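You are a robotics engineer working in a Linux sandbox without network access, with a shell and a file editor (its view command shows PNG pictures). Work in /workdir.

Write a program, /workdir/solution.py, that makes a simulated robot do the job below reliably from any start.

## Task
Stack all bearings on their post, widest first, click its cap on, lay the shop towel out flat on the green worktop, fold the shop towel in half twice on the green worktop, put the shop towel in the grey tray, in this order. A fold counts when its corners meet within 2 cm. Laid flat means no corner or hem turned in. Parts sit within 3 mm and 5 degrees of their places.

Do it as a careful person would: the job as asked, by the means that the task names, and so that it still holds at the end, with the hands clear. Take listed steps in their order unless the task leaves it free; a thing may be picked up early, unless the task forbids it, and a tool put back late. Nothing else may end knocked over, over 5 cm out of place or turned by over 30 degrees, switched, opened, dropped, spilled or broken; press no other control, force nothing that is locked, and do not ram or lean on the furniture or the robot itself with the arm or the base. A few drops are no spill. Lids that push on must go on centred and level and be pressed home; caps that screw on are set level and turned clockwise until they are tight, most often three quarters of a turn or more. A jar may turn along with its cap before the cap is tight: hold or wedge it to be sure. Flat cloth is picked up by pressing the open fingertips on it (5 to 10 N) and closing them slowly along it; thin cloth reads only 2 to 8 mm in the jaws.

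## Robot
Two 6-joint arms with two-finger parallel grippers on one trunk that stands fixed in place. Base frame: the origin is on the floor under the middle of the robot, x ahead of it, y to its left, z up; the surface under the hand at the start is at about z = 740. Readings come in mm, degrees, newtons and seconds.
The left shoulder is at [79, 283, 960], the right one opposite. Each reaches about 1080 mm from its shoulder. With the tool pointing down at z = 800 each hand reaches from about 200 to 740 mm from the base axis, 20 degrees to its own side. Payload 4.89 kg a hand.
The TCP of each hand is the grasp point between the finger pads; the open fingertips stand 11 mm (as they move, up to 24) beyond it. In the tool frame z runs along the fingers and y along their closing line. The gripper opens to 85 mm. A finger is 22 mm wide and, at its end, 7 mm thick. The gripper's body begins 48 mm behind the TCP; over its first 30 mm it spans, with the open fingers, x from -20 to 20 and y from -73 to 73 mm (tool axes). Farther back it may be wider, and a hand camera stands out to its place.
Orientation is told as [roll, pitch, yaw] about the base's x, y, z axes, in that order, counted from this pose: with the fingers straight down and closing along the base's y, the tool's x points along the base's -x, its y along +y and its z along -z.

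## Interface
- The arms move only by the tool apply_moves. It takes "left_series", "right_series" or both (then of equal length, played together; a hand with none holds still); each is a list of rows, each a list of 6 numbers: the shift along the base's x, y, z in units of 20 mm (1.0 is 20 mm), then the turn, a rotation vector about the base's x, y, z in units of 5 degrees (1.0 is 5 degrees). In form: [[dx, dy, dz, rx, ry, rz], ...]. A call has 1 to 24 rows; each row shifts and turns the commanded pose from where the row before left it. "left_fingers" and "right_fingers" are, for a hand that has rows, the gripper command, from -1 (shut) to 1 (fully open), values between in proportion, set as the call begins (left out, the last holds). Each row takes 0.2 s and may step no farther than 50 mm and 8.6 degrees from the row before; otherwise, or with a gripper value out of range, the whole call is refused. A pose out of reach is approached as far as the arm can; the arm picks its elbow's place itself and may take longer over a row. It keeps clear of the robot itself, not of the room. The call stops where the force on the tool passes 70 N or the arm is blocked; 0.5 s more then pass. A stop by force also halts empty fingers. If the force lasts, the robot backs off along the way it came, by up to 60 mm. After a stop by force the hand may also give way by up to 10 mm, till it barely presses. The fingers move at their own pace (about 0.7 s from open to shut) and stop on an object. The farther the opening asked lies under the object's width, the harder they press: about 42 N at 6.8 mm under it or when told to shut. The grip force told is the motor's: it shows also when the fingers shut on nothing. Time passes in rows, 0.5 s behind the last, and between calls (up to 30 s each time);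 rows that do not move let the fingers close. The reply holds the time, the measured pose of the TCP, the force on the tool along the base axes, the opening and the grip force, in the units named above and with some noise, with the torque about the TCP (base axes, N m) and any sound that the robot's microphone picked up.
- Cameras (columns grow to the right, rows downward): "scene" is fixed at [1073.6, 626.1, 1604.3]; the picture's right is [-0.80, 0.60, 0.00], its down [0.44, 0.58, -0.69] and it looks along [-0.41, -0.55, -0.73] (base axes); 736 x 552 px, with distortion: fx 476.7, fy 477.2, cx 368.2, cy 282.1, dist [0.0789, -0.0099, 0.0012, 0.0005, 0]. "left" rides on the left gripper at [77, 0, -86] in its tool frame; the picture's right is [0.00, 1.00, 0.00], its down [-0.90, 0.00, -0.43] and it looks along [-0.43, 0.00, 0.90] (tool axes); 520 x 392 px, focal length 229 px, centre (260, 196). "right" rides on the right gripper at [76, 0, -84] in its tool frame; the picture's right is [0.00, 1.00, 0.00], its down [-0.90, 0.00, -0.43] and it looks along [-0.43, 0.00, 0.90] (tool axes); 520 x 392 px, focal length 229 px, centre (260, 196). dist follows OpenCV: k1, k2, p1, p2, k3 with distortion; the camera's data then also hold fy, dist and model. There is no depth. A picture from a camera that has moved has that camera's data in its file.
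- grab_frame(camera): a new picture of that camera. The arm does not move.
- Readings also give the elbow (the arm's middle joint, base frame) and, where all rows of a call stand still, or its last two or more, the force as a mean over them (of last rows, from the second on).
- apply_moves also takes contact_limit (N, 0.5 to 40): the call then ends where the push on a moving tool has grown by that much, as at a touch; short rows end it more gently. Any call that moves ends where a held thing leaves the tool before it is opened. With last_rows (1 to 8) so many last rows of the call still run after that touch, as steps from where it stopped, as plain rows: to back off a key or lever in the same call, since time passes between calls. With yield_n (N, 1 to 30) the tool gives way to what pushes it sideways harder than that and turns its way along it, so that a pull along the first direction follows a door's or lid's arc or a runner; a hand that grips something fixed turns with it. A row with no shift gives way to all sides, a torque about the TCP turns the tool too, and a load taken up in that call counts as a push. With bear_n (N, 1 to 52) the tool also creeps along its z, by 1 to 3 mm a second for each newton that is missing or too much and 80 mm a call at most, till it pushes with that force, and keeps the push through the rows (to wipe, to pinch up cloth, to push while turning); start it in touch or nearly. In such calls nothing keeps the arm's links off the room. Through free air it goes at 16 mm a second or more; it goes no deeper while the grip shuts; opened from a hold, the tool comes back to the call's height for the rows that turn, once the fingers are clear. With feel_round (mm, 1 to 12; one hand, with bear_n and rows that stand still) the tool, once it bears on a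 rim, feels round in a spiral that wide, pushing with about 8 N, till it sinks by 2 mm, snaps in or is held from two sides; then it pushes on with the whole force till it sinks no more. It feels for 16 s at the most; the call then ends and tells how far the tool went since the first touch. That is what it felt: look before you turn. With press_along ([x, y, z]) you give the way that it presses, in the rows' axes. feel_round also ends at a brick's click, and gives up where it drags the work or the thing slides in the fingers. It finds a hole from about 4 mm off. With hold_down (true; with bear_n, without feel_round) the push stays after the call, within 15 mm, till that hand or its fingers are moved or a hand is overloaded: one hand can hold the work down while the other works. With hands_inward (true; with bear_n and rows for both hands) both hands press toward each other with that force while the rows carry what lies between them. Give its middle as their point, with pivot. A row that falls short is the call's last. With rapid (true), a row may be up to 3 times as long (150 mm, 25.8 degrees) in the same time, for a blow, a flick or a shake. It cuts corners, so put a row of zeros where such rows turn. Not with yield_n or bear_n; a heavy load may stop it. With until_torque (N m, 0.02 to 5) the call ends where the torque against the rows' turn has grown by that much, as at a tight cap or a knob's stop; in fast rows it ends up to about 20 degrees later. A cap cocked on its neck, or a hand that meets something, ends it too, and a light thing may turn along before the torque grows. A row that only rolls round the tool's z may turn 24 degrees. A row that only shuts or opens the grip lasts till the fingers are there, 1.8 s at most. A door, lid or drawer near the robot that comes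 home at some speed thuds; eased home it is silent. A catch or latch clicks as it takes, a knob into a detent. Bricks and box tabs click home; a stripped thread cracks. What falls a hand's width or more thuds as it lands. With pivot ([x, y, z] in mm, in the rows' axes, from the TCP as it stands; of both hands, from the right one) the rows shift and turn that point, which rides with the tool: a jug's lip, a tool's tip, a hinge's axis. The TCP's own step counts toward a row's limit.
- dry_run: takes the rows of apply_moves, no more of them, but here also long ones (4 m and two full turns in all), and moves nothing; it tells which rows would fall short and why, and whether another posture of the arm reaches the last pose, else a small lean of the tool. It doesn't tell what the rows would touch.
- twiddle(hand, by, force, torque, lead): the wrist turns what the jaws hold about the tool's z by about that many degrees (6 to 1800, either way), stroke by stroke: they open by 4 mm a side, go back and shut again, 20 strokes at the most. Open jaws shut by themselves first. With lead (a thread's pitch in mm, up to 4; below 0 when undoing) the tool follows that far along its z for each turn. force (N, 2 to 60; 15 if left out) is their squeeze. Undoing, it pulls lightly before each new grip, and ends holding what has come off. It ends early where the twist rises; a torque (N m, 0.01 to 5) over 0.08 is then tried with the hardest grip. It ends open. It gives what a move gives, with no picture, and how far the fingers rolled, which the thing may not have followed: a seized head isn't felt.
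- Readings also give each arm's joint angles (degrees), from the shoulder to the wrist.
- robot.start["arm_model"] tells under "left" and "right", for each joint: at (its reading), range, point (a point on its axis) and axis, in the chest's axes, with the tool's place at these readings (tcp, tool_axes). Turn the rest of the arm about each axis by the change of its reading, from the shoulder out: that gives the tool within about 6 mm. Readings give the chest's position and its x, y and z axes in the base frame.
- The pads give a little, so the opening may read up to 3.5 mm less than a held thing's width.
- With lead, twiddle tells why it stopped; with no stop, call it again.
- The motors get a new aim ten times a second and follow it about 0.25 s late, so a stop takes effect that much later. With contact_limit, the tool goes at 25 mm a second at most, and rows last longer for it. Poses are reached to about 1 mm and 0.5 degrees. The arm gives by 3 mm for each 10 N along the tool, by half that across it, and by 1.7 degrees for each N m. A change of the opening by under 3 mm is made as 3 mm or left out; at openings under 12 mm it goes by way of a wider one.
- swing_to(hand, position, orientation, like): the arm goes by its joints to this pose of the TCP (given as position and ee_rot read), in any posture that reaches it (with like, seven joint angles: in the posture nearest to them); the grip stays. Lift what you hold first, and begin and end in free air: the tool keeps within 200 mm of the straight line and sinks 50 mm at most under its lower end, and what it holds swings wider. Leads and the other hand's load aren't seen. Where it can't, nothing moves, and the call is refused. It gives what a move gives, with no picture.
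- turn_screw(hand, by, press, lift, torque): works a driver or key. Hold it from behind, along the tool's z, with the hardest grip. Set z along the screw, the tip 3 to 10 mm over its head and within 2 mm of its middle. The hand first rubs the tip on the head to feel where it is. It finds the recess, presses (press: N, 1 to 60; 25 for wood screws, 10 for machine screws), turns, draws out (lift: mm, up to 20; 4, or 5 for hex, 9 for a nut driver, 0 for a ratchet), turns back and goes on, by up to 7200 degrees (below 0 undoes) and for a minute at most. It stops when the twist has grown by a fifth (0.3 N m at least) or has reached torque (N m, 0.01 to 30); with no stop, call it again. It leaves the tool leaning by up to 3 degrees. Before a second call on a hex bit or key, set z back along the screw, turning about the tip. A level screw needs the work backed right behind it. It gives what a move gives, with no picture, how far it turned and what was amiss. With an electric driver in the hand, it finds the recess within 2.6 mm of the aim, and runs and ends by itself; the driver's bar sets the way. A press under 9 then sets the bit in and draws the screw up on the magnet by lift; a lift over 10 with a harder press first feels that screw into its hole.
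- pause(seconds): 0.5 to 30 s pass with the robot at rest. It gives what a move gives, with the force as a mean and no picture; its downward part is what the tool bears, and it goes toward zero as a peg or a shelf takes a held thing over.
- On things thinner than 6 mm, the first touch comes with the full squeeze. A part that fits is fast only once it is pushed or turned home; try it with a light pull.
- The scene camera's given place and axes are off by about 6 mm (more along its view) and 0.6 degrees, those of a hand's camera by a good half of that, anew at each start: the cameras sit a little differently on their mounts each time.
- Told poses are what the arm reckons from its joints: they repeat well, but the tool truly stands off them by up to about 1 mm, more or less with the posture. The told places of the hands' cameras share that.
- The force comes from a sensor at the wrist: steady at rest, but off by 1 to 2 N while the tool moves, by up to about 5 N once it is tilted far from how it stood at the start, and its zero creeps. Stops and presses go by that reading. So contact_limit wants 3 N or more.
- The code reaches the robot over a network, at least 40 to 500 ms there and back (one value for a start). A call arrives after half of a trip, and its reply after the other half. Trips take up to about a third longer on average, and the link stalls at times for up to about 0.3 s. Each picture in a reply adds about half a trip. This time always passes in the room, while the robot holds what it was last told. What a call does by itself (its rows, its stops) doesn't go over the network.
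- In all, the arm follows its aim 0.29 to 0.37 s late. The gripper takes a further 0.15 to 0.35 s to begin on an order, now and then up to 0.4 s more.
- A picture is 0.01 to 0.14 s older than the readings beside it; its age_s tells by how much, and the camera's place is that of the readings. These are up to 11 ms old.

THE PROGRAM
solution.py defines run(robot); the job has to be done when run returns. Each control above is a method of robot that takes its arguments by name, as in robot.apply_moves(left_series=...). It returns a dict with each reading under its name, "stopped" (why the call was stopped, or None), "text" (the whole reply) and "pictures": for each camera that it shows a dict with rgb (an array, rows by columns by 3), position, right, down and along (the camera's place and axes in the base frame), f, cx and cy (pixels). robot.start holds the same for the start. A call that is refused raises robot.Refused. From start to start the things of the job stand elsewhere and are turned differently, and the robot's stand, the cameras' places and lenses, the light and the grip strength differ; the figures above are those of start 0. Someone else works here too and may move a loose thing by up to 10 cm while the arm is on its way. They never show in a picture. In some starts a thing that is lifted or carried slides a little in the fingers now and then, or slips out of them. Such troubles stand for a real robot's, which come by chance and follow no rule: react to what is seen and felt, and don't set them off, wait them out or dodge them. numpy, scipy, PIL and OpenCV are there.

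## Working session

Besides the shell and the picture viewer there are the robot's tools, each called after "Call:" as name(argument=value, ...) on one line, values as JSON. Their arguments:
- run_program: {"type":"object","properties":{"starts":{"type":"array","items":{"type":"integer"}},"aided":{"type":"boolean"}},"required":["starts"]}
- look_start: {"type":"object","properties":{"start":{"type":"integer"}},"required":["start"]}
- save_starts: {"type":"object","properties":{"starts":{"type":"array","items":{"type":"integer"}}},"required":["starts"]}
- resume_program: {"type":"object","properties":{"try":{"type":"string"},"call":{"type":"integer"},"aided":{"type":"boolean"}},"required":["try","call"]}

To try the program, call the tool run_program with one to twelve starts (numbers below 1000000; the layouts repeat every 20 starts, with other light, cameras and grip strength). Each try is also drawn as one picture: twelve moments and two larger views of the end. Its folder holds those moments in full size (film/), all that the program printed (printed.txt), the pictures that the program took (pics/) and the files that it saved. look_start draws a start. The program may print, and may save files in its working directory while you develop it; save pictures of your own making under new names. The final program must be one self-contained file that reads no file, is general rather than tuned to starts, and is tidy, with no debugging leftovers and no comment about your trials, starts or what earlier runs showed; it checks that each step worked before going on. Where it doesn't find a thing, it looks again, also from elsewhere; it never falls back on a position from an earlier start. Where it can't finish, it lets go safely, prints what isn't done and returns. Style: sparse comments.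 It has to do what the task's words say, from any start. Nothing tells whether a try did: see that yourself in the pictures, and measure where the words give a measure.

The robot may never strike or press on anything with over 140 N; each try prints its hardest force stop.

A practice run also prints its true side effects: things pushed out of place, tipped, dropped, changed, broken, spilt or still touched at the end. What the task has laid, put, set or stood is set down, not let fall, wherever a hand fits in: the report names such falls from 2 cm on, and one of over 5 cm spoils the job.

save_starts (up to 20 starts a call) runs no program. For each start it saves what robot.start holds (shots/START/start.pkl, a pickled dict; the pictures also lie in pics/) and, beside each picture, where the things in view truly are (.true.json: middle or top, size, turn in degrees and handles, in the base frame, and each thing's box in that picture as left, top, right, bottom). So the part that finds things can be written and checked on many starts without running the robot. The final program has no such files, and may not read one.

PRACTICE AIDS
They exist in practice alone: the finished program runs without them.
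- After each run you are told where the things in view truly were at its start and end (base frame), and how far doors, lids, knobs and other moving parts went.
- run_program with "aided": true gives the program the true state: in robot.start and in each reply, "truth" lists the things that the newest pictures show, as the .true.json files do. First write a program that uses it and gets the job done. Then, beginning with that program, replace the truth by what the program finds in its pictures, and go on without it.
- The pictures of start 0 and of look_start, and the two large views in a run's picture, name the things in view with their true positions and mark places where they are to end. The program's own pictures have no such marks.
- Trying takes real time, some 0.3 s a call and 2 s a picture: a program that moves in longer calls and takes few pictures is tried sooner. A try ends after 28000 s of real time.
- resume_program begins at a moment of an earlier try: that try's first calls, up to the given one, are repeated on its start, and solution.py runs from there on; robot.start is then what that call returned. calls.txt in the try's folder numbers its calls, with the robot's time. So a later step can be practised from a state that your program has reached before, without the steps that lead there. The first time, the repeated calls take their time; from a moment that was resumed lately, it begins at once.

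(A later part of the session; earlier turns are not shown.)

```bash
cd /workdir; cat src/p7_flat.py src/p5_cloth.py
```

```text
def is_open(cloth):
    return (cloth.cover > 0.86 and min(cloth.sides) > 0.86 * TOWEL and max(cloth.sides) < 1.05 * TOWEL
            and max(corner.blunt for corner in cloth.frame) < 50)


def is_flat(cloth, slack=0.0):
    """Whether no corner or hem is turned in; the slack, up to 1, allows for lasting creases."""
    return (is_open(cloth) and cloth.cover > 0.95 - 0.01 * slack and min(cloth.sides) > TOWEL - 18 - 10 * slack
            and all(corner.blunt < 11.5 + 1.5 * slack for corner in cloth.frame) and cloth.margin() > 40.5 - 3 * slack)


class Spreader(ClothHands):
    """Lays the towel out flat: takes it by two points, stretches it in the air and draws it out, till it is."""

    def __init__(self, rig, bench):
        super().__init__(rig, bench, margin=4.0)
        self.chance = np.random.default_rng(1)
        self.placed, self.taken, self.released, self.missed = [], [], [], []
        self.spreads = 0

    def holds(self, cloth):
        """Places to take the towel by: its corners, as far as they are known, and points of its outline."""
        corners = [hold_at(c.tip, c.inward, kind=c.kind, worth=min(c.quality, 0.7) / 0.7)
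                   for c in cloth.corners if c.quality > 0.36]
        if is_open(cloth):
            sure = [any(norm(hold.point - c.tip) < 20 for hold in corners) for c in cloth.frame]
            return [hold_at(c.end, c.inward, kind=k % 2, worth=max(0.0, 0.7 - c.blunt / 35) + 0.3 * sure[k])
                    for k, c in enumerate(cloth.frame)], []
        for place, kind in self.placed:
            near = cloth.edge[np.linalg.norm(cloth.edge - place, axis=1) < 45]
            if len(near) and all(norm(c.point - place) > 60 for c in corners):
                point = min(near[::3], key=lambda p: cloth.around(p)[1])
                corners.append(hold_at(point, cloth.around(point)[0], 22, 50, kind=kind, worth=0.6))
        others = []
        for point in cloth.edge[::20]:
            inward, share = cloth.around(point)
            if share < 0.53 and all(norm(c.point - point) > 70 for c in corners):
                others.append(hold_at(point, inward, 22, 54, worth=0.5 - share))
        return corners, others

    def untried(self, holds):
        return [hold for hold in holds if all(norm(hold.xy - place) > 20 for place in self.missed)]

    def pairs(self, cloth):
        """Holds for the left and the right hand, and whether they turn the towel over; the most promising first."""
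        corners, others = self.holds(cloth)
        rated, luck = [], 0.5 if is_open(cloth) else self.chance.normal(0, min(0.05 + 0.12 * self.spreads, 0.9))
        for a, b in itertools.combinations(self.untried(corners + others), 2):
            chord, hem = b.xy - a.xy, a.kind is not None and b.kind is not None
            if norm(chord) < 150 or hem and (a.kind == b.kind or norm(chord) > TOWEL + 10):
                continue
            rating = a.worth + b.worth + min(norm(chord), 330) / 400
            for places, malus in (self.released, 1.2), (self.taken, 0.9 * is_open(cloth)):
                rating -= malus * all(any(norm(hold.xy - place) < 60 for place in places) for hold in (a, b))
            if a.kind is not None:
                rating += 2.0 if hem else 0.8 * min(abs(unit(chord) @ perp(unit(cloth.centre - a.xy))), 0.55) / 0.55
            for left, right in ((a, b), (b, a)):
                across = unit(left.xy - right.xy)
                flips = (cloth.centre - left.xy) @ perp(across) < 0
                if across[1] > -0.35:
                    bonus = 0.25 * across[1] + flips * (0.7 * hem + luck) + self.chance.normal(0, 0.05)
                    rated.append((rating + bonus, {"left": left, "right": right}, flips))
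        return [entry[1:] for entry in sorted(rated, key=lambda r: -r[0])]

    @staticmethod
    def turns(holds, flips):
        """How far each wrist turns between taking the towel and laying it out."""
        chord = holds["left"].xy - holds["right"].xy
        slants = {hand: wrap(heading(hold.inward) - heading(chord) + 90) for hand, hold in holds.items()}
        return {hand: wrap(90 - heading(chord)) - 2 * angle * (flips and abs(angle) < 70) for hand, angle in slants.items()}

    def abreast(self, centre, z, span, angle, yaws):
        """Poses of the hands at the ends of a chord that points from the right hand to the left."""
        poses = {}
        for hand, yaw in yaws.items():
            xy = centre + SIDE[hand] * span / 2 * direction(angle)
            middle = self.rig.neutral_yaw(hand, xy)
            poses[hand] = pose(xy, z, np.clip(yaw, middle - 168, middle + 168))
        return poses

    def lifting(self, poses, turns):
        """The way from a pinch up to where the towel hangs free, across the place for it."""
        chord = (poses["left"] - poses["right"])[:2]
        start, angle, span = (poses["left"] + poses["right"])[:2] / 2, heading(chord), norm(chord)
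        aloft, slack = self.spot - (150, 0), max(min(span, 300), 0.8 * span)
        path = [self.abreast(start + t * (aloft - start), TOUCH + 14 + min(1.0, 0.25 + t) * (TOWEL + 6),
                             span + t * (slack - span), angle + t * wrap(90 - angle),
                             {hand: poses[hand][5] + t * turns[hand] for hand in HANDS}) for t in np.r_[0, eased(10)]]
        return {hand: [p[hand] for p in path] for hand in HANDS}

    def laying(self, span, yaws):
        """The way that draws the hanging towel out, away from the robot; it is shallow where the hem lands."""
        end = self.spot + (TOWEL / 2 - 24, 0)
        path = [self.abreast(end - ((1 - t) * (TOWEL + 60), 0),
                             TOUCH + np.interp(t, (0, 0.03, 0.27, 0.98), (TOWEL + 20, TOWEL + 2, TOWEL - 52, 14)),
                             min(span, np.interp(t, (0.45, 0.8), (span, TOWEL + 10))), 90, yaws) for t in np.r_[0, eased(22)]]
        return {hand: [p[hand] for p in path] for hand in yaws}

    def choose(self, cloth):
        """Holds, poses and wrist turns for spreading; one hand alone if the towel is folded or too far for the other."""
        folded = cloth.cover < 0.62 and cloth.fill > 0.87 and self.chance.random() < 0.8
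        for holds, flips in [] if folded else self.pairs(cloth)[:16]:
            turns = self.turns(holds, flips)

            def sequel(poses):
                up = self.lifting(poses, turns)
                down = self.laying(350, {hand: poses[hand][5] + turns[hand] for hand in HANDS})
                return {hand: [up[hand][5], up[hand][-1], down[hand][0], down[hand][-1]] for hand in HANDS}

            poses = self.arrange(holds, turns, sequel)
            if poses:
                dbg("spread", [(h.xy.round(), h.kind, round(float(h.worth), 2)) for h in holds.values()], np.round(list(turns.values())), flips)
                return holds, poses, turns
        top_layer = [hold_at(c.end, c.inward, 75, 64, 3) for c in cloth.frame]
        by_outline = sorted(itertools.chain(*self.holds(cloth)), key=lambda hold: -hold.worth)[:8]
        singles = top_layer + by_outline if folded else by_outline + top_layer
        for hold, hand in itertools.product(self.untried(singles) + singles, HANDS[::-1]):
            poses = self.arrange({hand: hold})
            if poses:
                dbg("spread alone", hand, hold.xy.round(), folded)
                return {hand: hold}, poses, {hand: -poses[hand][5]}
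        raise Unfinished("the towel is out of reach")

    def spread(self, cloth):
        rig = self.rig
        holds, poses, turns = self.choose(cloth)
        self.placed, self.taken, self.released = [], [hold.xy for hold in holds.values()], []
        self.spreads += 1
        if not self.hover(poses, {hand: hold.width for hand, hold in holds.items()}):
            return
        self.pinch(holds, poses, 3)
        if not any(map(self.has_cloth, holds)):
            self.missed += [hold.xy for hold in holds.values()]
            return self.let_go(holds)
        self.missed = []
        if len(holds) == 2:
            rig.follow(self.lifting(poses, turns))
        else:
            self.glide({hand: shifted(p, dz=TOWEL + 20) for hand, p in poses.items()}, 10)
        if len(holds) == 2 and all(map(self.has_cloth, holds)):
            self.stretch(1.4 * TOWEL - norm((rig.pose("left") - rig.pose("right"))[:2]), 6)
        holding = [hand for hand in holds if self.has_cloth(hand)]
        span = norm((rig.pose("left") - rig.pose("right"))[:2]) - 8 if len(holding) == 2 else 0.0
        dbg("   taut", span, holding)
        if len(holding) == 1:
            self.go({hand: PARK[hand] for hand in HANDS if hand not in holding}, None)
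        if holding:
            path = self.laying(span, {hand: poses[hand][5] + turns[hand] for hand in holding})
            self.glide({hand: way[0] for hand, way in path.items()}, 7)
            rig.follow({hand: way[:1] * 2 + way for hand, way in path.items()})
            self.released = [rig.pose(hand)[:2] for hand in holding]
            known = [hand for hand in holding if holds[hand].kind is not None and self.has_cloth(hand)]
            self.placed = [(rig.pose(hand)[:2] + (12, 12 * SIDE[hand]), holds[hand].kind) for hand in known if len(known) == 1]
        self.let_go(holds)

    def in_place(self, cloth):
        room = self.bench.clearance(self.spot + 0.98 * (cloth.edge - cloth.box.centre)).min()
        return (self.bench.clearance(cloth.edge).min() > min(room - 8, -3) and abs(heading(cloth.box.axes[0])) < 6
                and (abs(cloth.box.centre - self.spot) < (28, 35)).all())

    def align(self, cloth):
        """Slides the open towel to its place if need be; gives it as it then lies."""
        if self.in_place(cloth):
            return cloth
        goal, angle = self.spot, -heading(cloth.box.axes[0])
        if abs(goal[0] - cloth.box.centre[0]) < 22:
            goal[0] = cloth.box.centre[0]
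        self.slide(cloth, goal, angle * (abs(angle) > 2), 1)
        return self.survey()

    def smooth(self, cloth):
        """Irons the corners that were just held or do not look flat; gives the towel as it then lies."""
        def rough(corner):
            just_held = any(norm(corner.tip - place) < 90 for place in self.released)
            return just_held or corner.blunt > 9 or cloth.pattern(corner.tip, *corner.hems)[0] < 0.75

        self.go(PARK)
        for pair in cloth.frame[2:], cloth.frame[:2]:
            self.iron(list(filter(rough, pair)), 1)
        return self.survey()

    def flatten(self, deadline):
        """Gives the towel as it lies flat in its place."""
        self.spreads = 0
        cloth = self.survey()
        while self.rig.clock < deadline:
            self.spread(cloth)
            cloth, slack = self.survey(), np.clip(self.spreads / 4 - 1, 0, 1)
            if is_open(cloth):
                cloth = self.align(cloth)
            if is_open(cloth):
                cloth = self.smooth(cloth)
                dbg("   flat?", is_flat(cloth, slack), self.in_place(cloth), is_open(cloth) and cloth.margin())
            if is_flat(cloth, slack):
                cloth = self.align(cloth)
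            if is_flat(cloth, slack) and self.in_place(cloth):
                return cloth
        raise Unfinished("the towel does not lie flat")


TOWEL = 400.0
CHECK = 50.0
STRIPE = 5.0


def cloth_mask(plan):
    """The largest patch of red checks, with the pale stripes along its hems."""
    red, yellow, light = chroma(plan.rgb)
    core = morph((red > 0.075) & (yellow < 0.55 * red) & plan.seen, cv2.MORPH_OPEN, 5)
    core = ndimage.binary_fill_holes(largest(morph(core, cv2.MORPH_CLOSE, 17)))
    if not core.any():
        return core
    rim = morph(core, cv2.MORPH_DILATE, 13) & (red > -0.005) & (yellow < np.maximum(0.085, 0.8 * red)) & plan.seen
    rim &= (red > 0.03) | (light > np.median(light[core]))
    return ndimage.binary_fill_holes(largest(morph(core | rim, cv2.MORPH_OPEN, 3)))


class Cloth:
    """The towel's outline in a plan, and the corners that lie free on the worktop."""

    def __init__(self, plan):
        self.plan, self.mask = plan, cloth_mask(plan)
        self.found = self.whole = self.mask.sum() > 0.04 * TOWEL ** 2
        if not self.found:
            return
        self.whole = plan.seen[morph(self.mask, cv2.MORPH_DILATE, 7)].all() and not (
            self.mask[[0, -1]].any() or self.mask[:, [0, -1]].any())
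        self.points = plan.place(np.argwhere(self.mask))
        self.centre = self.points.mean(0)
        self.cover = len(self.points) / TOWEL ** 2
        self.box = rectangle(plan.outline(self.mask))
        self.fill = len(self.points) / self.box.sides.prod()
        self.edge = self.evenly(plan.outline(self.mask))
        self.stripes = self.paleness()
        self.corners = self.free_corners()
        self.frame = [self.box_corner(*signs) for signs in ((-1, -1), (-1, 1), (1, 1), (1, -1))]
        self.sides = [norm(a.tip - b.tip) for a, b in zip(self.frame, self.frame[1:] + self.frame[:1])]

    def paleness(self):
        """A mix of red and green in which towel and worktop are equally dark and the stripes stand out."""
        rgb = cv2.GaussianBlur(self.plan.rgb, (0, 0), 0.8)
        beside = morph(self.mask, cv2.MORPH_DILATE, 25) & ~self.mask & self.plan.seen
        contrast = np.median(rgb[self.mask], 0) - np.median(rgb[beside], 0)
        mix = np.clip(contrast[0] / max(-contrast[1], 1.0), 1.0, 4.0)
        return np.log(rgb[..., 0] + mix * rgb[..., 1] + 20)

    @staticmethod
    def evenly(outline):
        """The outline smoothed, anticlockwise, one point a millimetre."""
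        if cv2.contourArea(outline.astype(np.float32), True) < 0:
            outline = outline[::-1]
        outline = ndimage.gaussian_filter1d(outline, 1.2, axis=0, mode="wrap")
        closed = np.vstack([outline, outline[:1]])
        run = np.r_[0, np.cumsum(np.linalg.norm(np.diff(closed, axis=0), axis=1))]
        at = np.arange(0, run[-1], 1.0)
        return np.stack([np.interp(at, run, closed[:, k]) for k in (0, 1)], 1)

    def around(self, point, radius=35):
        """The way into the cloth from a point of its outline, and the share of cloth about it."""
        near = self.points[np.linalg.norm(self.points - point, axis=1) < radius]
        return unit(near.mean(0) - point), len(near) / (np.pi * radius ** 2)

    def box_corner(self, *signs):
        """Where the two hems near a corner of the box would meet, and how far the cloth falls short of it."""
        inward = -np.array(signs)[:, None] * self.box.axes
        rough = self.box.centre - self.box.sides / 2 @ inward
        local = (self.edge - rough) @ inward.T
        lines = []
        for k in (0, 1):
            hem = self.edge[(local[:, k] > 38) & (local[:, k] < 140) & (local[:, 1 - k] < np.minimum(local[:, k], 50))]
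            if len(hem) < 40:
                return Item(tip=rough, hems=inward, inward=unit(inward.sum(0)), end=rough, blunt=np.inf)
            line = cv2.fitLine(hem.astype(np.float32), cv2.DIST_L1, 0, 0.01, 0.01).ravel().astype(float)
            lines.append((line[2:], line[:2] * np.sign(line[:2] @ inward[k])))
        (a, u), (b, v) = lines
        tip = a + u * np.linalg.lstsq(np.c_[u, -v], b - a, rcond=None)[0][0]
        end = self.edge[np.linalg.norm(self.edge - tip, axis=1).argmin()]
        blunt = norm(end - tip) * (self.plan.values(self.mask * 1.0, tip[None])[0] < 0.5)
        return Item(tip=tip, hems=np.array([u, v]), inward=unit(u + v), end=end, blunt=blunt)

    def free_corners(self):
        edge, n = self.edge, len(self.edge)
        ahead, behind = np.roll(edge, -25, 0) - edge, np.roll(edge, 25, 0) - edge
        angle = (np.degrees(np.arctan2(behind[:, 1], behind[:, 0]) - np.arctan2(ahead[:, 1], ahead[:, 0]))) % 360
        corners = []
        for k in np.flatnonzero((angle == ndimage.minimum_filter1d(angle, 31, mode="wrap")) & (angle < 125)):
            lines, bent = [], 0.0
            for way in (1, -1):
                arm = edge[(k + way * np.arange(6, 38)) % n]
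                along = np.linalg.svd(arm - arm.mean(0))[2][0]
                along = along * np.sign(along @ (arm[-1] - arm[0]))
                lines.append((arm.mean(0), along))
                bent = max(bent, float(np.std((arm - arm.mean(0)) @ perp(along))))
            (a, u), (b, v) = lines
            skew = abs(np.degrees(np.arcsin(np.clip(u @ v, -1, 1))))
            if skew > 28 or bent > 2.5:
                continue
            tip = a + u * np.linalg.solve(np.c_[u, -v], b - a)[0]
            blunt = norm(tip - edge[k])
            match, lined = self.pattern(tip, u, v)
            quality = match - 0.008 * skew - 0.08 * bent - 0.03 * max(0.0, blunt - 3)
            corners.append(Item(tip=tip, hems=(u, v), inward=unit(u + v), kind=sum(lined) % 2, quality=quality))
        return sorted(corners, key=lambda c: -c.quality)

    def pattern(self, tip, u, v):
        """How well the checks fit a true corner here, and which of its hems carry a stripe."""
        s = np.arange(1.5, 64.0)
        patch = tip + s[:, None, None] * u + s[None, :, None] * v
        valid = self.plan.values(self.mask.astype(np.float32), patch) > 0.99
        if valid.mean() < 0.5:
            return 0.0, (0, 0)
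        seen = self.plan.values(self.stripes, patch)
        seen = seen - ndimage.gaussian_filter(seen * valid, 9) / (ndimage.gaussian_filter(valid * 1.0, 9) + 1e-6)
        seen = seen[valid] - seen[valid].mean()
        best = (0.0, (0, 0))
        for lined in itertools.product((0, 1), repeat=2):
            for slack in itertools.product((-2.0, 0.0, 2.0), repeat=2):
                bands = []
                for has, off in zip(lined, slack):
                    middles = (STRIPE / 2 + 0.5, CHECK + 2 + off) if has else (CHECK - 1 + off,)
                    bands.append(sum(np.exp(-0.5 * ((s - m) / 2.6) ** 2) for m in middles))
                model = np.maximum(bands[0][:, None], bands[1][None, :])[valid]
                best = max(best, (float(unit(model - model.mean()) @ unit(seen)), lined))
        return best

    def first_kind(self):
        """The kind of the frame's first corner: 1 if just one of its hems carries a stripe. Kinds alternate all round."""
        fits = [self.pattern(corner.tip, *corner.hems) for corner in self.frame]
        return int(sum(match ** 3 * (-1) ** (sum(lined) + k) for k, (match, lined) in enumerate(fits)) < 0)

    def margin(self):
        """The least width of the checks along the hems; it is small where a hem is turned in."""
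        widths, depths = [], np.arange(22.0, 62)
        for a, b in zip(self.frame, self.frame[1:] + self.frame[:1]):
            along = unit(b.tip - a.tip)
            inward = perp(along) * np.sign(perp(along) @ a.inward)
            rays = a.tip + np.arange(40, norm(b.tip - a.tip) - 40, 3)[:, None, None] * along + np.arange(-30, 50)[:, None] * inward
            hem = rays[np.arange(len(rays)), (self.plan.values(self.mask * 1.0, rays) > 0.5).argmax(1)]
            pale = self.plan.values(self.stripes, hem[:, None] + depths[:, None] * inward)
            widths.append(depths[ndimage.median_filter(pale, (13, 1)).argmax(1)].min())
        return min(widths)

    def top_end(self, corner):
        """How far the uppermost layer ends from a corner of the outline, along each hem."""
        ends = [[stripe_offset(view, corner, self.plan.z, hem, 6) for view in self.plan.views[:2]] for hem in (0, 1)]
        return np.array([min((abs(end) for end in seen if end is not None), default=0.0) for seen in ends])

    def misfit(self, corner):
        """How far apart the layers end at a corner; a side longer than half the towel hides a layer that is short."""
        hidden = (2 * self.box.sides - TOWEL - 5) * (self.box.sides < 0.75 * TOWEL)
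        dbg("   misfit", self.top_end(corner), self.box.sides, corner.blunt)
        return max(norm(np.maximum(self.top_end(corner), hidden)), 1.25 * corner.blunt)


def corner_seen(view, corner, z):
    """A corner of the towel as a near view shows its hems, or None if there is none close to where it is expected."""
    plan = Plan([view], corner.tip - 110, corner.tip + 110, z)
    mask, steps, shift = cloth_mask(plan) * 1.0, np.arange(-40.0, 40), np.zeros(2)
    for k in (0, 1):
        rays = corner.tip + np.arange(28.0, 70, 2)[:, None, None] * corner.hems[1 - k] + steps[:, None] * corner.hems[k]
        inside, seen = plan.values(mask, rays) > 0.5, plan.values(plan.seen * 1.0, rays) > 0.99
        first = inside.argmax(1)
        clear = (first > 4) & seen[np.arange(len(first)), first - 4]
        shift[k] = np.median(steps[first[clear]]) - 0.5 if clear.sum() > 4 else np.nan
    if np.isnan(shift).all():
        return None
    return Item(**{**vars(corner), "tip": corner.tip + np.nan_to_num(shift) @ corner.hems, "shift": shift})


def corner_grid(corner, along, across, z):
    """Points on a level, at distances from a corner along its first and its second hem."""
    xy = corner.tip + along[:, None, None] * corner.hems[0] + across[:, None] * corner.hems[1]
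    return on_level(xy, z)


def on_level(xy, z):
    return np.dstack([xy, np.full(xy.shape[:2], z)])


def checks_in(rgb):
    red, yellow, _ = chroma(rgb)
    return morph((red > 0.075) & (yellow < 0.55 * red), cv2.MORPH_OPEN, 5)


def left_behind(view, corner, z):
    """Whether cloth still lies where a corner has been lifted."""
    dbg("   behind", checks_in(view.sample(corner_grid(corner, np.arange(5.0, 50), np.arange(-5.0, 75), z))).sum())
    return checks_in(view.sample(corner_grid(corner, np.arange(5.0, 50), np.arange(-5.0, 75), z))).sum() > 200


def tip_offset(view, corner, z):
    """How far along the hems of a corner the outermost tip of cloth lies; the fingers may be close by."""
    steps = np.arange(-36.0, 44, 0.5)
    patch = view.sample(corner_grid(corner, steps, steps, z))
    red, yellow, _ = chroma(patch)
    checks = morph(checks_in(patch), cv2.MORPH_DILATE, 25)
    cells = np.argwhere(largest(checks & morph((red > 0.01) & (yellow < np.maximum(0.085, 0.6 * red)), cv2.MORPH_OPEN, 5)))
    return steps[cells[np.argsort(cells.sum(1))[:40]].min(0)] if len(cells) > 400 else None


def stripe_offset(view, corner, z, hem, expected):
    """How far along one hem of a corner the stripes of the uppermost layer put that layer's end, or None."""
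    offsets, across, fits = np.arange(-24.0, 25) + round(expected), np.arange(24.0, 96, 2), []
    along = np.arange(offsets[0] + CHECK - 12, offsets[-1] + 2 * CHECK + 12)
    for skew in np.linspace(-0.2, 0.2, 11):
        points = corner.tip + (along[:, None] + skew * (across - 40))[..., None] * corner.hems[hem] + across[:, None] * corner.hems[1 - hem]
        green = view.sample(on_level(points, z), view.tones())[..., 1]
        ridge = np.clip(green - np.maximum(np.roll(green, 6, 0), np.roll(green, -6, 0)), -0.05, 0.25)
        fits.append(np.nansum(ridge, 1) / np.maximum(np.isfinite(ridge).sum(1), 12))
    fit = ndimage.gaussian_filter1d(np.array(fits), 1.0, axis=1).max(0)
    first, second = (np.interp(offsets + k * CHECK, along, f) for k, f in ((1, fit), (2, ndimage.maximum_filter1d(fit, 9))))
    best = (first + second + 0.3 * np.interp(offsets + 2 * CHECK - 2, along, fit)).argmax()
    return offsets[best] if first[best] + second[best] > 0.14 else None
```

```bash
cd /workdir; cat dev/m63.py dev/m64.py; for d in runs/040_*; do echo "== $d"; grep -E "^(GAPS|RIGID|FLAT|HALF|QUARTER|STOWED|UNFIN|END|MISFIT|spread)" $d/log.txt | cut -c1-70 | awk '{printf "%s | ", ($1=="spread"? ($2=="alone"? "s1":"s2") : $0)} END {print ""}'; done; ls -ld --time-style=full-iso runs/040_* runs/041_* | awk '{print $7, $9}'
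```

```text
BUDGET = 720
class Budget(Exception): pass
def run(robot):
    import traceback
    dbg(time.time()); dbg_truth(robot.start)
    rig = Rig(robot)
    survey = ClothHands.survey
    def timed(self, *a, **k):
        cloth = survey(self, *a, **k)
        if rig.state['clock'] > BUDGET: dbg_gaps('last'); raise Budget()
        return cloth
    ClothHands.survey = timed
    try:
        bench = find_bench(rig)
        spreader, folder = Spreader(rig, bench), Folder(rig, bench)
        while True:
            cloth = spreader.flatten(14); dbg('FLAT', rig.state['clock'], time.time())
            r = folder.fold_twice(cloth); dbg('QUARTER', bool(r), rig.state['clock'])
            r = r and folder.stow(r); dbg('STOWED', r, rig.state['clock'])
    except Budget:
        pass
    except Exception as e:
        dbg('UNFINISHED', traceback.format_exc())
    dbg('END', rig.state['clock'], time.time())


TOWEL_TIME = 1500.0


def stack_and_cap(rig):
    job = StackJob(rig, find_bench(rig))
    for part in BEARINGS:
        job.stack(part)
    job.cap()
    job.rise()


def put_towel_away(rig):
    """Lays the towel out, folds it twice and stows it; begins anew where a step does not come out right."""
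    bench, deadline = find_bench(rig), rig.clock + TOWEL_TIME
    spreader, folder = Spreader(rig, bench), Folder(rig, bench, deadline)
    while rig.clock < deadline:
        folded = folder.fold_twice(spreader.flatten(deadline))
        if folded and folder.stow(folded):
            if max(folder.misfits.values()) > 20:
                raise Unfinished("the towel is in the tray, but its corners do not meet within 2 cm")
            return
    raise Unfinished("the towel is not folded in the tray")


def clear_hands(rig):
    """Sets down whatever the hands still hold, and lifts them."""
    holding = [hand for hand in HANDS if rig.state[hand + "_finger_force"] > 15 and rig.opening(hand) > 0.95]
    if holding:
        rig.move({hand: at_height(rig.pose(hand), TOUCH + 5) for hand in holding}, step=5, contact_limit=5)
        rig.grip({hand: rig.opening(hand) + 25 for hand in holding})
    rig.move({hand: at_height(p := rig.pose(hand), max(p[2], SAFE)) for hand in HANDS})



BUDGET = 560
class Budget(Exception): pass
def run(robot):
    import traceback
    dbg(time.time()); dbg_truth(robot.start)
    rig = Rig(robot)
    try:
        stack_and_cap(rig)
        dbg('RIGID', rig.clock, time.time())
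    except Exception as e:
        dbg('UNFINISHED', traceback.format_exc()); clear_hands(rig)
    t0 = rig.clock
    try:
        bench = find_bench(rig)
        spreader, folder = Spreader(rig, bench), Folder(rig, bench, 0)
        while rig.clock < t0 + 330:
            cloth = spreader.flatten(t0 + 380); dbg('FLAT', rig.clock - t0, time.time())
            r = folder.fold_twice(cloth); dbg('QUARTER', bool(r), rig.clock - t0)
            r = r and folder.stow(r); dbg('STOWED', r, rig.clock - t0)
            if r: break
    except Exception as e:
        dbg('UNFINISHED', traceback.format_exc())
    clear_hands(rig)
    dbg('END', rig.clock, time.time())

def draw_in(self, corner, way):
    rig = self.rig
    variant = int(abs(rig.robot.start['left_position'][0] * 10) + 0.5) % 2
    holds = {"right": hold_at(corner.end, corner.inward, 18, 48, 4)}
    poses = self.arrange(holds, sequel=lambda p: {"right": self.drawing(p["right"], way)})
    dbg("draw", holds["right"].point, way, poses and poses["right"], 'variant', variant)
    if poses and self.hover(poses, {"right": 48}) and self.sweep_up(holds, poses):
        dbg_corners(rig, "pinched")
        path = self.drawing(rig.pose("right"), way)
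        if variant:
            rig.move({"right": path[1:]}, step=24)
        else:
            if len(path) == 5: path = path[:3] + [(path[2] + path[3]) / 2] + path[3:]
            for p in path[1:-1]:
                rig.move({"right": p}, step=10); dbg_corners(rig, "part")
            rig.move({"right": path[-1]}, step=10)
        dbg_corners(rig, "drawn")
    self.let_go(["right"], 30)
    return bool(poses)
Folder.draw_in = draw_in
== runs/040_start102
s2 | s2 | FLAT 135.7 1798236240.84 | GAPS released [  9.  21. 367. 370. 387. 390.] 0.5 | GAPS fold1 [  9.  26. 379. 385. 394. 400.] 0.51 | MISFIT 13.39 | HALF True -90 | GAPS slid [ 10.  24. 379. 384. 395. 400.] 0.5 | GAPS released [ 9. 22. 24. 26. 26. 29.] 0.26 | GAPS fold2 [ 9. 13. 17. 19. 26. 26.] 0.27 | MISFIT 22.46 | QUARTER True 327.1 | GAPS lined [ 8. 12. 14. 19. 23. 25.] 0.26 | MISFIT 22.26 | GAPS pinched [ 8. 11. 14. 19. 22. 24.] 0.25 | GAPS tray [10. 14. 16. 20. 21. 22.] 0.26 | STOWED True 393.1 | s1 | s2 | s2 | s2 | s2 | s2 | s2 | GAPS last [ 27. 106. 118. 181. 186. 274.] 0.25 | END 749.9 1798240049.68 | 
== runs/040_start103
s1 | s2 | s2 | s2 | FLAT 265.0 1798236742.1 | GAPS released [ 16.  23. 370. 379. 382. 390.] 0.47 | GAPS fold1 [ 15.  22. 373. 382. 382. 390.] 0.47 | MISFIT 17.72 | HALF True 90 | GAPS slid [ 13.  32. 385. 387. 395. 396.] 0.51 | GAPS released [14. 22. 30. 31. 34. 35.] 0.27 | GAPS fold2 [20. 21. 25. 30. 31. 32.] 0.27 | MISFIT 29.35 | QUARTER True 436.9 | GAPS lined [18. 23. 24. 26. 31. 31.] 0.27 | MISFIT 31.72 | GAPS pinched [18. 26. 27. 30. 32. 32.] 0.25 | GAPS tray [16. 25. 29. 30. 31. 32.] 0.27 | STOWED True 500.9 | s1 | s1 | s2 | s2 | s1 | s2 | GAPS last [ 82. 200. 278. 331. 362. 405.] 0.43 | END 755.4 1798239564.85 | 
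== runs/040_start105
s2 | s2 | FLAT 144.5 1798236332.65 | GAPS released [ 24. 115. 384. 391. 395. 396.] 0.53 | HALF False -90 | QUARTER False 191.7 | STOWED None 191.7 | s1 | s2 | s2 | s2 | FLAT 403.0 1798237458.57 | GAPS released [ 19.  26. 367. 380. 381. 393.] 0.5 | GAPS fold1 [  8.  11. 385. 389. 390. 394.] 0.5 | MISFIT 5.72 | HALF True 90 | GAPS slid [  6.  11. 387. 391. 392. 396.] 0.5 | GAPS released [ 8. 11. 18. 23. 25. 27.] 0.26 | GAPS fold2 [ 6.  7.  9.  9. 12. 15.] 0.26 | MISFIT 12.71 | QUARTER True 587.4 | GAPS lined [ 6.  7.  9. 11. 11. 15.] 0.26 | MISFIT 10.03 | GAPS pinched [ 6.  6. 10. 11. 11. 16.] 0.25 | GAPS tray [ 5.  8. 10. 12. 14. 22.] 0.26 | STOWED True 654.5 | s1 | s2 | GAPS last [ 66. 162. 175. 241. 279. 340.] 0.29 | END 758.1 1798239903.0 | 
== runs/040_start87
s2 | s2 | s2 | FLAT 178.3 1798236448.92 | GAPS released [  7.  15. 381. 385. 394. 397.] 0.51 | GAPS fold1 [  8.  15. 383. 386. 395. 398.] 0.51 | MISFIT 10.58 | HALF True -90 | GAPS slid [  9.  15. 382. 385. 394. 397.] 0.51 | GAPS released [ 8. 12. 12. 14. 16. 17.] 0.27 | GAPS fold2 [10. 12. 14. 15. 16. 25.] 0.27 | MISFIT 27.33 | QUARTER True 368.8 | GAPS lined [ 9. 13. 14. 14. 16. 26.] 0.27 | MISFIT 27.05 | GAPS pinched [ 9. 14. 14. 15. 16. 27.] 0.26 | GAPS tray [ 3.  9.  9. 18. 19. 27.] 0.26 | STOWED True 436.5 | s1 | s2 | s2 | s2 | s1 | s2 | s2 | GAPS last [235. 270. 303. 316. 329. 449.] 0.67 | END 739.9 1798239855.46 | 
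== runs/040_start88
s2 | s2 | s2 | FLAT 261.2 1798236707.34 | GAPS released [ 38. 124. 363. 374. 389. 390.] 0.54 | HALF False -90 | QUARTER False 299.2 | STOWED None 299.2 | s2 | s2 | s1 | s2 | s2 | s2 | s2 | s2 | s2 | s1 | GAPS last [ 76.  87. 162. 196. 266. 340.] 0.26 | END 751.8 1798239315.9 | 
== runs/040_start89
s2 | s2 | s2 | s2 | s2 | s2 | s2 | s2 | s2 | s2 | GAPS last [358. 372. 372. 387. 524. 529.] 0.97 | END 745.2 1798238997.28 | 
== runs/040_start91
s2 | s2 | s2 | s2 | FLAT 335.2 1798236920.72 | GAPS released [  5.   7. 388. 389. 392. 393.] 0.51 | GAPS fold1 [  5.   5. 389. 391. 394. 396.] 0.51 | MISFIT 7.91 | HALF True 90 | GAPS slid [  4.   5. 390. 391. 394. 395.] 0.5 | GAPS released [ 5. 12. 14. 19. 23. 26.] 0.25 | GAPS fold2 [ 5.  8. 11. 14. 17. 17.] 0.25 | MISFIT 14.32 | QUARTER True 531.9 | GAPS lined [ 6.  7. 12. 15. 17. 17.] 0.26 | MISFIT 13.15 | GAPS pinched [ 6.  8. 11. 14. 17. 17.] 0.25 | GAPS tray [ 4.  8. 11. 16. 17. 17.] 0.26 | STOWED True 602.1 | s1 | s2 | s2 | GAPS last [182. 231. 257. 264. 309. 351.] 0.54 | END 749.9 1798239594.0 | 
== runs/040_start92
s2 | s2 | s2 | s2 | s2 | s2 | s2 | s2 | s2 | GAPS last [367. 376. 390. 391. 521. 557.] 1.0 | END 748.6 1798238688.32 | 
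== runs/040_start93
s2 | s2 | s2 | FLAT 216.7 1798236516.12 | GAPS released [ 11.  17. 376. 379. 386. 388.] 0.51 | GAPS fold1 [  6.  11. 388. 390. 392. 394.] 0.51 | MISFIT 5.73 | HALF True 90 | GAPS slid [  6.  10. 388. 390. 392. 394.] 0.5 | GAPS released [ 6. 12. 19. 19. 25. 25.] 0.26 | GAPS fold2 [ 4.  4.  5. 11. 12. 14.] 0.27 | MISFIT 12.02 | QUARTER True 442.4 | GAPS lined [ 3.  5.  5. 11. 11. 13.] 0.26 | MISFIT 12.05 | GAPS pinched [ 3.  4.  5. 11. 11. 13.] 0.25 | GAPS tray [ 2.  4.  5. 17. 18. 22.] 0.26 | STOWED True 522.6 | s1 | s2 | s2 | s2 | GAPS last [223. 259. 274. 343. 370. 445.] 0.62 | END 744.7 1798239368.39 | 
== runs/040_start95
s2 | s2 | FLAT 154.3 1798236284.1 | GAPS released [  2.   7. 389. 391. 394. 396.] 0.5 | GAPS fold1 [  3.   7. 392. 393. 396. 397.] 0.51 | MISFIT 7.35 | HALF True -90 | GAPS slid [  3.   4. 392. 393. 393. 394.] 0.51 | GAPS released [ 3. 14. 21. 22. 32. 32.] 0.26 | GAPS fold2 [ 3.  3. 18. 19. 20. 21.] 0.26 | MISFIT 19.28 | QUARTER True 336.1 | GAPS lined [ 3.  4. 18. 18. 20. 21.] 0.27 | MISFIT 20.67 | GAPS pinched [ 2.  3. 18. 18. 20. 20.] 0.26 | GAPS tray [ 6.  6. 20. 23. 24. 27.] 0.26 | STOWED True 401.5 | s1 | s1 | s2 | s2 | s2 | s2 | s2 | GAPS last [369. 373. 385. 388. 525. 547.] 0.99 | END 765.3 1798239670.3 | 
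== runs/040_start97
s2 | s2 | s2 | FLAT 246.7 1798236598.82 | GAPS released [  3.   8. 386. 386. 389. 389.] 0.51 | GAPS fold1 [  2.   8. 387. 388. 391. 392.] 0.51 | MISFIT 7.41 | HALF True 90 | GAPS slid [  3.   7. 387. 389. 390. 392.] 0.5 | GAPS released [ 6. 11. 25. 26. 29. 30.] 0.27 | GAPS fold2 [ 6. 13. 14. 16. 17. 17.] 0.26 | MISFIT 17.03 | QUARTER True 409.2 | GAPS lined [ 7. 12. 12. 16. 17. 17.] 0.27 | MISFIT 13.34 | GAPS pinched [ 6. 12. 13. 16. 17. 18.] 0.25 | GAPS tray [ 4. 15. 15. 17. 20. 21.] 0.26 | STOWED True 471.8 | s1 | s1 | s2 | s2 | s2 | GAPS last [370. 371. 386. 386. 529. 540.] 0.98 | END 754.1 1798239309.53 | 
== runs/040_start99
s2 | s2 | FLAT 138.4 1798236253.67 | GAPS released [ 24.  66. 387. 390. 397. 403.] 0.53 | HALF False -90 | QUARTER False 180.0 | STOWED None 180.0 | s1 | s2 | s2 | FLAT 340.9 1798237130.33 | GAPS released [  6.  17. 382. 387. 387. 392.] 0.51 | GAPS fold1 [  6.  12. 386. 389. 391. 394.] 0.51 | MISFIT 17.39 | HALF True 90 | GAPS slid [  6.  11. 385. 387. 390. 392.] 0.5 | GAPS released [11. 14. 15. 17. 17. 19.] 0.27 | GAPS fold2 [11. 12. 12. 16. 19. 20.] 0.27 | MISFIT 27.02 | QUARTER True 515.6 | GAPS lined [11. 11. 11. 15. 17. 19.] 0.27 | MISFIT 21.11 | GAPS pinched [10. 11. 12. 14. 17. 18.] 0.26 | GAPS tray [16. 16. 17. 18. 19. 24.] 0.26 | STOWED True 583.5 | s1 | s2 | s2 | GAPS last [ 71. 274. 295. 329. 344. 418.] 0.43 | END 731.8 1798239634.71 | 
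23:08:37.550166449 runs/040_start102
23:00:22.826148367 runs/040_start103
23:06:12.518161148 runs/040_start105
23:05:22.966159337 runs/040_start87
22:56:16.174139352 runs/040_start88
22:50:56.698127676 runs/040_start89
23:01:11.774150156 runs/040_start91
22:46:14.550117363 runs/040_start92
22:57:05.106141141 runs/040_start93
23:02:22.858152754 runs/040_start95
22:56:08.298139064 runs/040_start97
23:01:41.186151231 runs/040_start99
00:24:51.038333606 runs/041_start106
00:19:08.910321102 runs/041_start108
00:16:48.598315974 runs/041_start109
00:23:13.502330041 runs/041_start110
00:28:13.694341013 runs/041_start111
00:33:17.574352120 runs/041_start112
00:18:12.262319031 runs/041_start113
00:18:22.174319394 runs/041_start117
00:23:17.646330193 runs/041_start118
00:35:35.994357179 runs/041_start119
00:22:02.430327444 runs/041_start122
00:24:48.066333498 runs/041_start125
```

```bash
cd /workdir; for d in runs/041_*; do echo "== $d"; grep -E "^(GAPS|RIGID|FLAT|HALF|QUARTER|STOWED|UNFIN|END|MISFIT|spread)" $d/log.txt | cut -c1-70 | awk '{printf "%s | ", ($1=="spread"? ($2=="alone"? "s1":"s2") : $0)} END {print ""}'; done; cat dev/t_bias.py
```

```text
== runs/041_start106
RIGID 423.2 1798242587.95 | s2 | s2 | s2 | FLAT 189.6 1798243333.9 | GAPS released [  4.  37. 361. 364. 395. 398.] 0.5 | GAPS fold1 [  2.  18. 383. 383. 399. 399.] 0.51 | MISFIT 12.47 | HALF True 90 | GAPS slid [  2.  15. 383. 384. 397. 398.] 0.51 | GAPS released [ 2. 10. 11. 15. 19. 20.] 0.26 | GAPS fold2 [ 1.  8.  9.  9. 10. 11.] 0.26 | MISFIT 6.16 | QUARTER True 362.2 | GAPS lined [ 2.  7.  8.  9.  9. 10.] 0.26 | GAPS tray [ 4.  7.  9. 12. 15. 19.] 0.26 | STOWED True 432.6 | END 857.2 1798244631.12 | 
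== runs/041_start108
RIGID 477.6 1798242609.97 | s2 | s2 | FLAT 154.0 1798243239.7 | GAPS released [  2.  25. 372. 374. 392. 394.] 0.51 | GAPS fold1 [  6.  15. 380. 386. 390. 396.] 0.51 | MISFIT 10.63 | HALF True -90 | GAPS slid [  5.  15. 381. 386. 392. 397.] 0.51 | GAPS released [ 5. 12. 13. 13. 17. 19.] 0.27 | GAPS fold2 [ 6.  8. 10. 10. 13. 16.] 0.27 | MISFIT 13.34 | QUARTER True 332.7 | GAPS lined [ 6.  7. 12. 13. 13. 16.] 0.27 | GAPS tray [ 8.  8. 11. 12. 17. 17.] 0.27 | STOWED True 396.5 | END 876.7 1798244285.02 | 
== runs/041_start109
RIGID 397.0 1798242551.5 | s2 | s2 | FLAT 186.0 1798243205.18 | GAPS released [ 10.  15. 378. 387. 390. 399.] 0.51 | GAPS fold1 [ 11.  15. 377. 387. 390. 400.] 0.51 | MISFIT 11.96 | HALF True 90 | GAPS slid [ 11.  15. 378. 388. 390. 400.] 0.51 | GAPS released [ 4. 15. 19. 20. 25. 27.] 0.25 | GAPS fold2 [ 5. 10. 12. 15. 19. 24.] 0.26 | MISFIT 18.44 | QUARTER True 349.8 | GAPS lined [ 9.  9. 13. 14. 15. 24.] 0.26 | GAPS tray [12. 13. 15. 17. 20. 28.] 0.27 | STOWED True 411.8 | END 810.2 1798244152.0 | 
== runs/041_start110
RIGID 558.8 1798242788.02 | s2 | s2 | FLAT 141.0 1798243338.92 | GAPS released [  6.   8. 384. 389. 392. 397.] 0.51 | GAPS fold1 [  3.   6. 390. 390. 396. 396.] 0.51 | MISFIT 7.05 | HALF True -90 | GAPS slid [  2.   7. 390. 391. 397. 398.] 0.5 | GAPS released [ 2. 13. 15. 17. 24. 26.] 0.26 | GAPS fold2 [ 2.  7. 10. 12. 15. 17.] 0.27 | MISFIT 11.4 | QUARTER True 318.2 | GAPS lined [ 2.  8. 12. 14. 16. 18.] 0.27 | GAPS tray [ 2. 11. 16. 17. 21. 23.] 0.26 | STOWED True 390.8 | END 952.2 1798244525.54 | 
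== runs/041_start111
RIGID 677.6 1798242953.76 | s2 | s2 | s2 | s2 | FLAT 261.3 1798243841.0 | GAPS released [  4.  11. 381. 384. 392. 395.] 0.51 | GAPS fold1 [  6.  10. 380. 385. 390. 395.] 0.51 | MISFIT 8.43 | HALF True -90 | GAPS slid [  6.  10. 381. 386. 391. 396.] 0.51 | GAPS released [ 6. 12. 12. 14. 23. 24.] 0.26 | GAPS fold2 [ 4.  6. 14. 15. 17. 17.] 0.26 | MISFIT 15.78 | QUARTER True 455.2 | GAPS lined [ 3.  6. 15. 16. 17. 18.] 0.26 | GAPS tray [ 5.  9. 16. 16. 17. 19.] 0.26 | STOWED True 516.8 | END 1196.7 1798244814.88 | 
== runs/041_start112
UNFINISHED Traceback (most recent call last): | s2 | s2 | s2 | s2 | FLAT 295.5 1798244108.04 | GAPS released [  2.  17. 379. 380. 390. 391.] 0.5 | GAPS fold1 [  4.  10. 386. 388. 389. 391.] 0.5 | MISFIT 5.83 | HALF True 90 | GAPS slid [  4.  10. 389. 391. 392. 394.] 0.51 | GAPS released [ 5. 17. 18. 20. 21. 25.] 0.25 | GAPS fold2 [ 5. 10. 12. 13. 13. 15.] 0.25 | MISFIT 13.89 | QUARTER True 451.2 | GAPS lined [ 4. 10. 12. 13. 13. 14.] 0.26 | GAPS tray [ 3. 10. 11. 12. 14. 14.] 0.26 | STOWED True 518.0 | END 1199.5 1798245108.93 | 
== runs/041_start113
RIGID 483.4 1798242592.02 | s2 | s2 | FLAT 138.0 1798243137.91 | GAPS released [ 11.  22. 376. 380. 391. 395.] 0.5 | GAPS fold1 [  6.  12. 386. 390. 391. 395.] 0.5 | MISFIT 7.25 | HALF True 90 | GAPS slid [  5.  13. 388. 392. 393. 397.] 0.5 | GAPS released [ 5. 12. 18. 18. 20. 21.] 0.26 | GAPS fold2 [ 6.  9. 10. 13. 14. 17.] 0.27 | MISFIT 16.84 | QUARTER True 327.8 | GAPS lined [ 5. 10. 11. 13. 14. 16.] 0.26 | GAPS tray [ 3.  6.  6. 16. 17. 19.] 0.26 | STOWED True 399.9 | END 886.1 1798244237.16 | 
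== runs/041_start117
RIGID 443.5 1798242609.24 | s2 | s2 | FLAT 174.9 1798243259.71 | GAPS released [  3.   6. 393. 394. 395. 396.] 0.5 | GAPS fold1 [  3.   5. 392. 393. 394. 395.] 0.5 | MISFIT 6.54 | HALF True -90 | GAPS slid [  4.   5. 395. 395. 397. 397.] 0.5 | GAPS released [ 7. 28. 28. 45. 61. 64.] 0.26 | GAPS fold2 [ 8. 10. 18. 20. 22. 23.] 0.27 | MISFIT 19.24 | QUARTER True 345.1 | GAPS lined [ 7.  8. 15. 19. 20. 23.] 0.27 | GAPS tray [ 3. 13. 18. 21. 22. 25.] 0.26 | STOWED True 403.7 | END 849.7 1798244246.85 | 
== runs/041_start118
UNFINISHED Traceback (most recent call last): | s2 | s2 | s2 | FLAT 173.4 1798243496.71 | GAPS released [ 14.  39. 382. 387. 393. 397.] 0.5 | GAPS fold1 [ 14.  38. 383. 387. 394. 397.] 0.51 | MISFIT 24.15 | HALF True 90 | GAPS slid [ 13.  37. 382. 385. 392. 395.] 0.51 | GAPS released [12. 16. 19. 29. 30. 34.] 0.28 | GAPS fold2 [ 6. 22. 27. 34. 35. 37.] 0.27 | MISFIT 28.45 | QUARTER True 347.5 | GAPS lined [ 6. 18. 24. 29. 33. 35.] 0.27 | GAPS tray [ 9. 25. 31. 41. 43. 47.] 0.28 | STOWED True 411.0 | END 966.4 1798244542.8 | 
== runs/041_start119
RIGID 641.6 1798242898.92 | s1 | s2 | s2 | s2 | s2 | FLAT 312.6 1798244065.22 | GAPS released [ 11.  14. 377. 383. 389. 395.] 0.51 | GAPS fold1 [ 11.  13. 382. 388. 391. 398.] 0.52 | MISFIT 14.59 | HALF True -90 | GAPS slid [ 11.  14. 379. 386. 389. 396.] 0.5 | GAPS released [ 7. 15. 59. 65. 67. 74.] 0.25 | GAPS fold2 [16. 29. 53. 64. 80. 90.] 0.25 | MISFIT 43.95 | QUARTER True 506.7 | GAPS lined [15. 31. 52. 63. 82. 91.] 0.25 | GAPS tray [21. 38. 43. 58. 81. 94.] 0.25 | STOWED False 587.8 | END 1231.5 1798245254.65 | 
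== runs/041_start122
RIGID 558.0 1798242703.59 | s2 | s2 | FLAT 139.0 1798243240.73 | GAPS released [  7.   8. 384. 389. 391. 396.] 0.5 | GAPS fold1 [  4.   8. 388. 390. 393. 395.] 0.51 | MISFIT 4.99 | HALF True -90 | GAPS slid [  2.   8. 389. 390. 394. 395.] 0.51 | GAPS released [ 7. 10. 15. 16. 25. 27.] 0.26 | GAPS fold2 [ 6.  9. 10. 12. 20. 21.] 0.28 | MISFIT 21.02 | QUARTER True 322.0 | GAPS lined [ 6.  8.  9. 12. 19. 20.] 0.27 | GAPS tray [ 2. 12. 13. 15. 20. 22.] 0.26 | STOWED True 396.8 | END 957.5 1798244459.4 | 
== runs/041_start125
RIGID 639.2 1798242842.61 | s2 | s2 | FLAT 157.5 1798243424.61 | GAPS released [  3.  13. 384. 384. 396. 396.] 0.51 | GAPS fold1 [  3.  13. 385. 387. 397. 399.] 0.51 | MISFIT 10.46 | HALF True -90 | GAPS slid [  3.  12. 385. 387. 396. 398.] 0.51 | GAPS released [ 4. 19. 21. 21. 24. 25.] 0.26 | GAPS fold2 [ 4. 11. 13. 14. 17. 19.] 0.26 | MISFIT 11.13 | QUARTER True 380.1 | GAPS lined [ 4. 12. 13. 13. 16. 18.] 0.27 | GAPS tray [ 7. 11. 14. 14. 16. 17.] 0.26 | STOWED True 448.0 | END 1090.5 1798244617.99 | 
import re,sys,glob,numpy as np,json
np.set_printoptions(precision=0,suppress=True,linewidth=200)
for run in sorted(glob.glob('runs/041_*')):
    L=open(run+'/log.txt').read().split('\n')
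    def before(tag):
        k=[i for i,l in enumerate(L) if l.startswith('GAPS '+tag)][-1]
        t=[l for l in L[:k] if 'TRUE' in l][-1]; s=[l for l in L[:k] if l.startswith('survey ')][-1]
        C=np.array(json.loads(re.search(r'\[\[.*\]\]',t).group(0)),float)
        c=np.array(re.findall(r'\[(.*?)\]',s)[-1].split(),float)
        return C,c
    C0,c0=before('slid'); turn=int([l for l in L if l.startswith('HALF')][-1].split()[-1])
    movers=np.argsort(-C0[:,0])[:2]; stay=np.argsort(-C0[:,0])[2:]
    k=[i for i,l in enumerate(L) if l.startswith('GAPS released')][0]
    Cf=np.array(json.loads(re.search(r'\[\[.*\]\]',[l for l in L[:k] if 'TRUE lifted' in l][-1]).group(0)),float)
    top1=set(np.argsort(-Cf[:,2])[:2])
    order=[[i for i in stay if i not in top1][0],[i for i in stay if i in top1][0],[i for i in movers if i in top1][0],[i for i in movers if i not in top1][0]]
    out=[]
    for tag in ('fold2','tray'):
        C,c=before(tag); d=C[:,:2].mean(0)-c; d/=np.linalg.norm(d)
        a=np.arctan2(d[1],d[0]); s=np.sign(turn)
        u=np.array([np.cos(a-s*np.pi/4),np.sin(a-s*np.pi/4)]); v=np.array([np.cos(a+s*np.pi/4),np.sin(a+s*np.pi/4)])
        R=C[order]-C[order[0]]
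        out.append(' '.join(f'({r[:2]@u:3.0f},{r[:2]@v:3.0f},{r[2]:3.0f})' for r in R[1:]))
    print(run[-3:],f'{turn:3d}',' || '.join(out))
```

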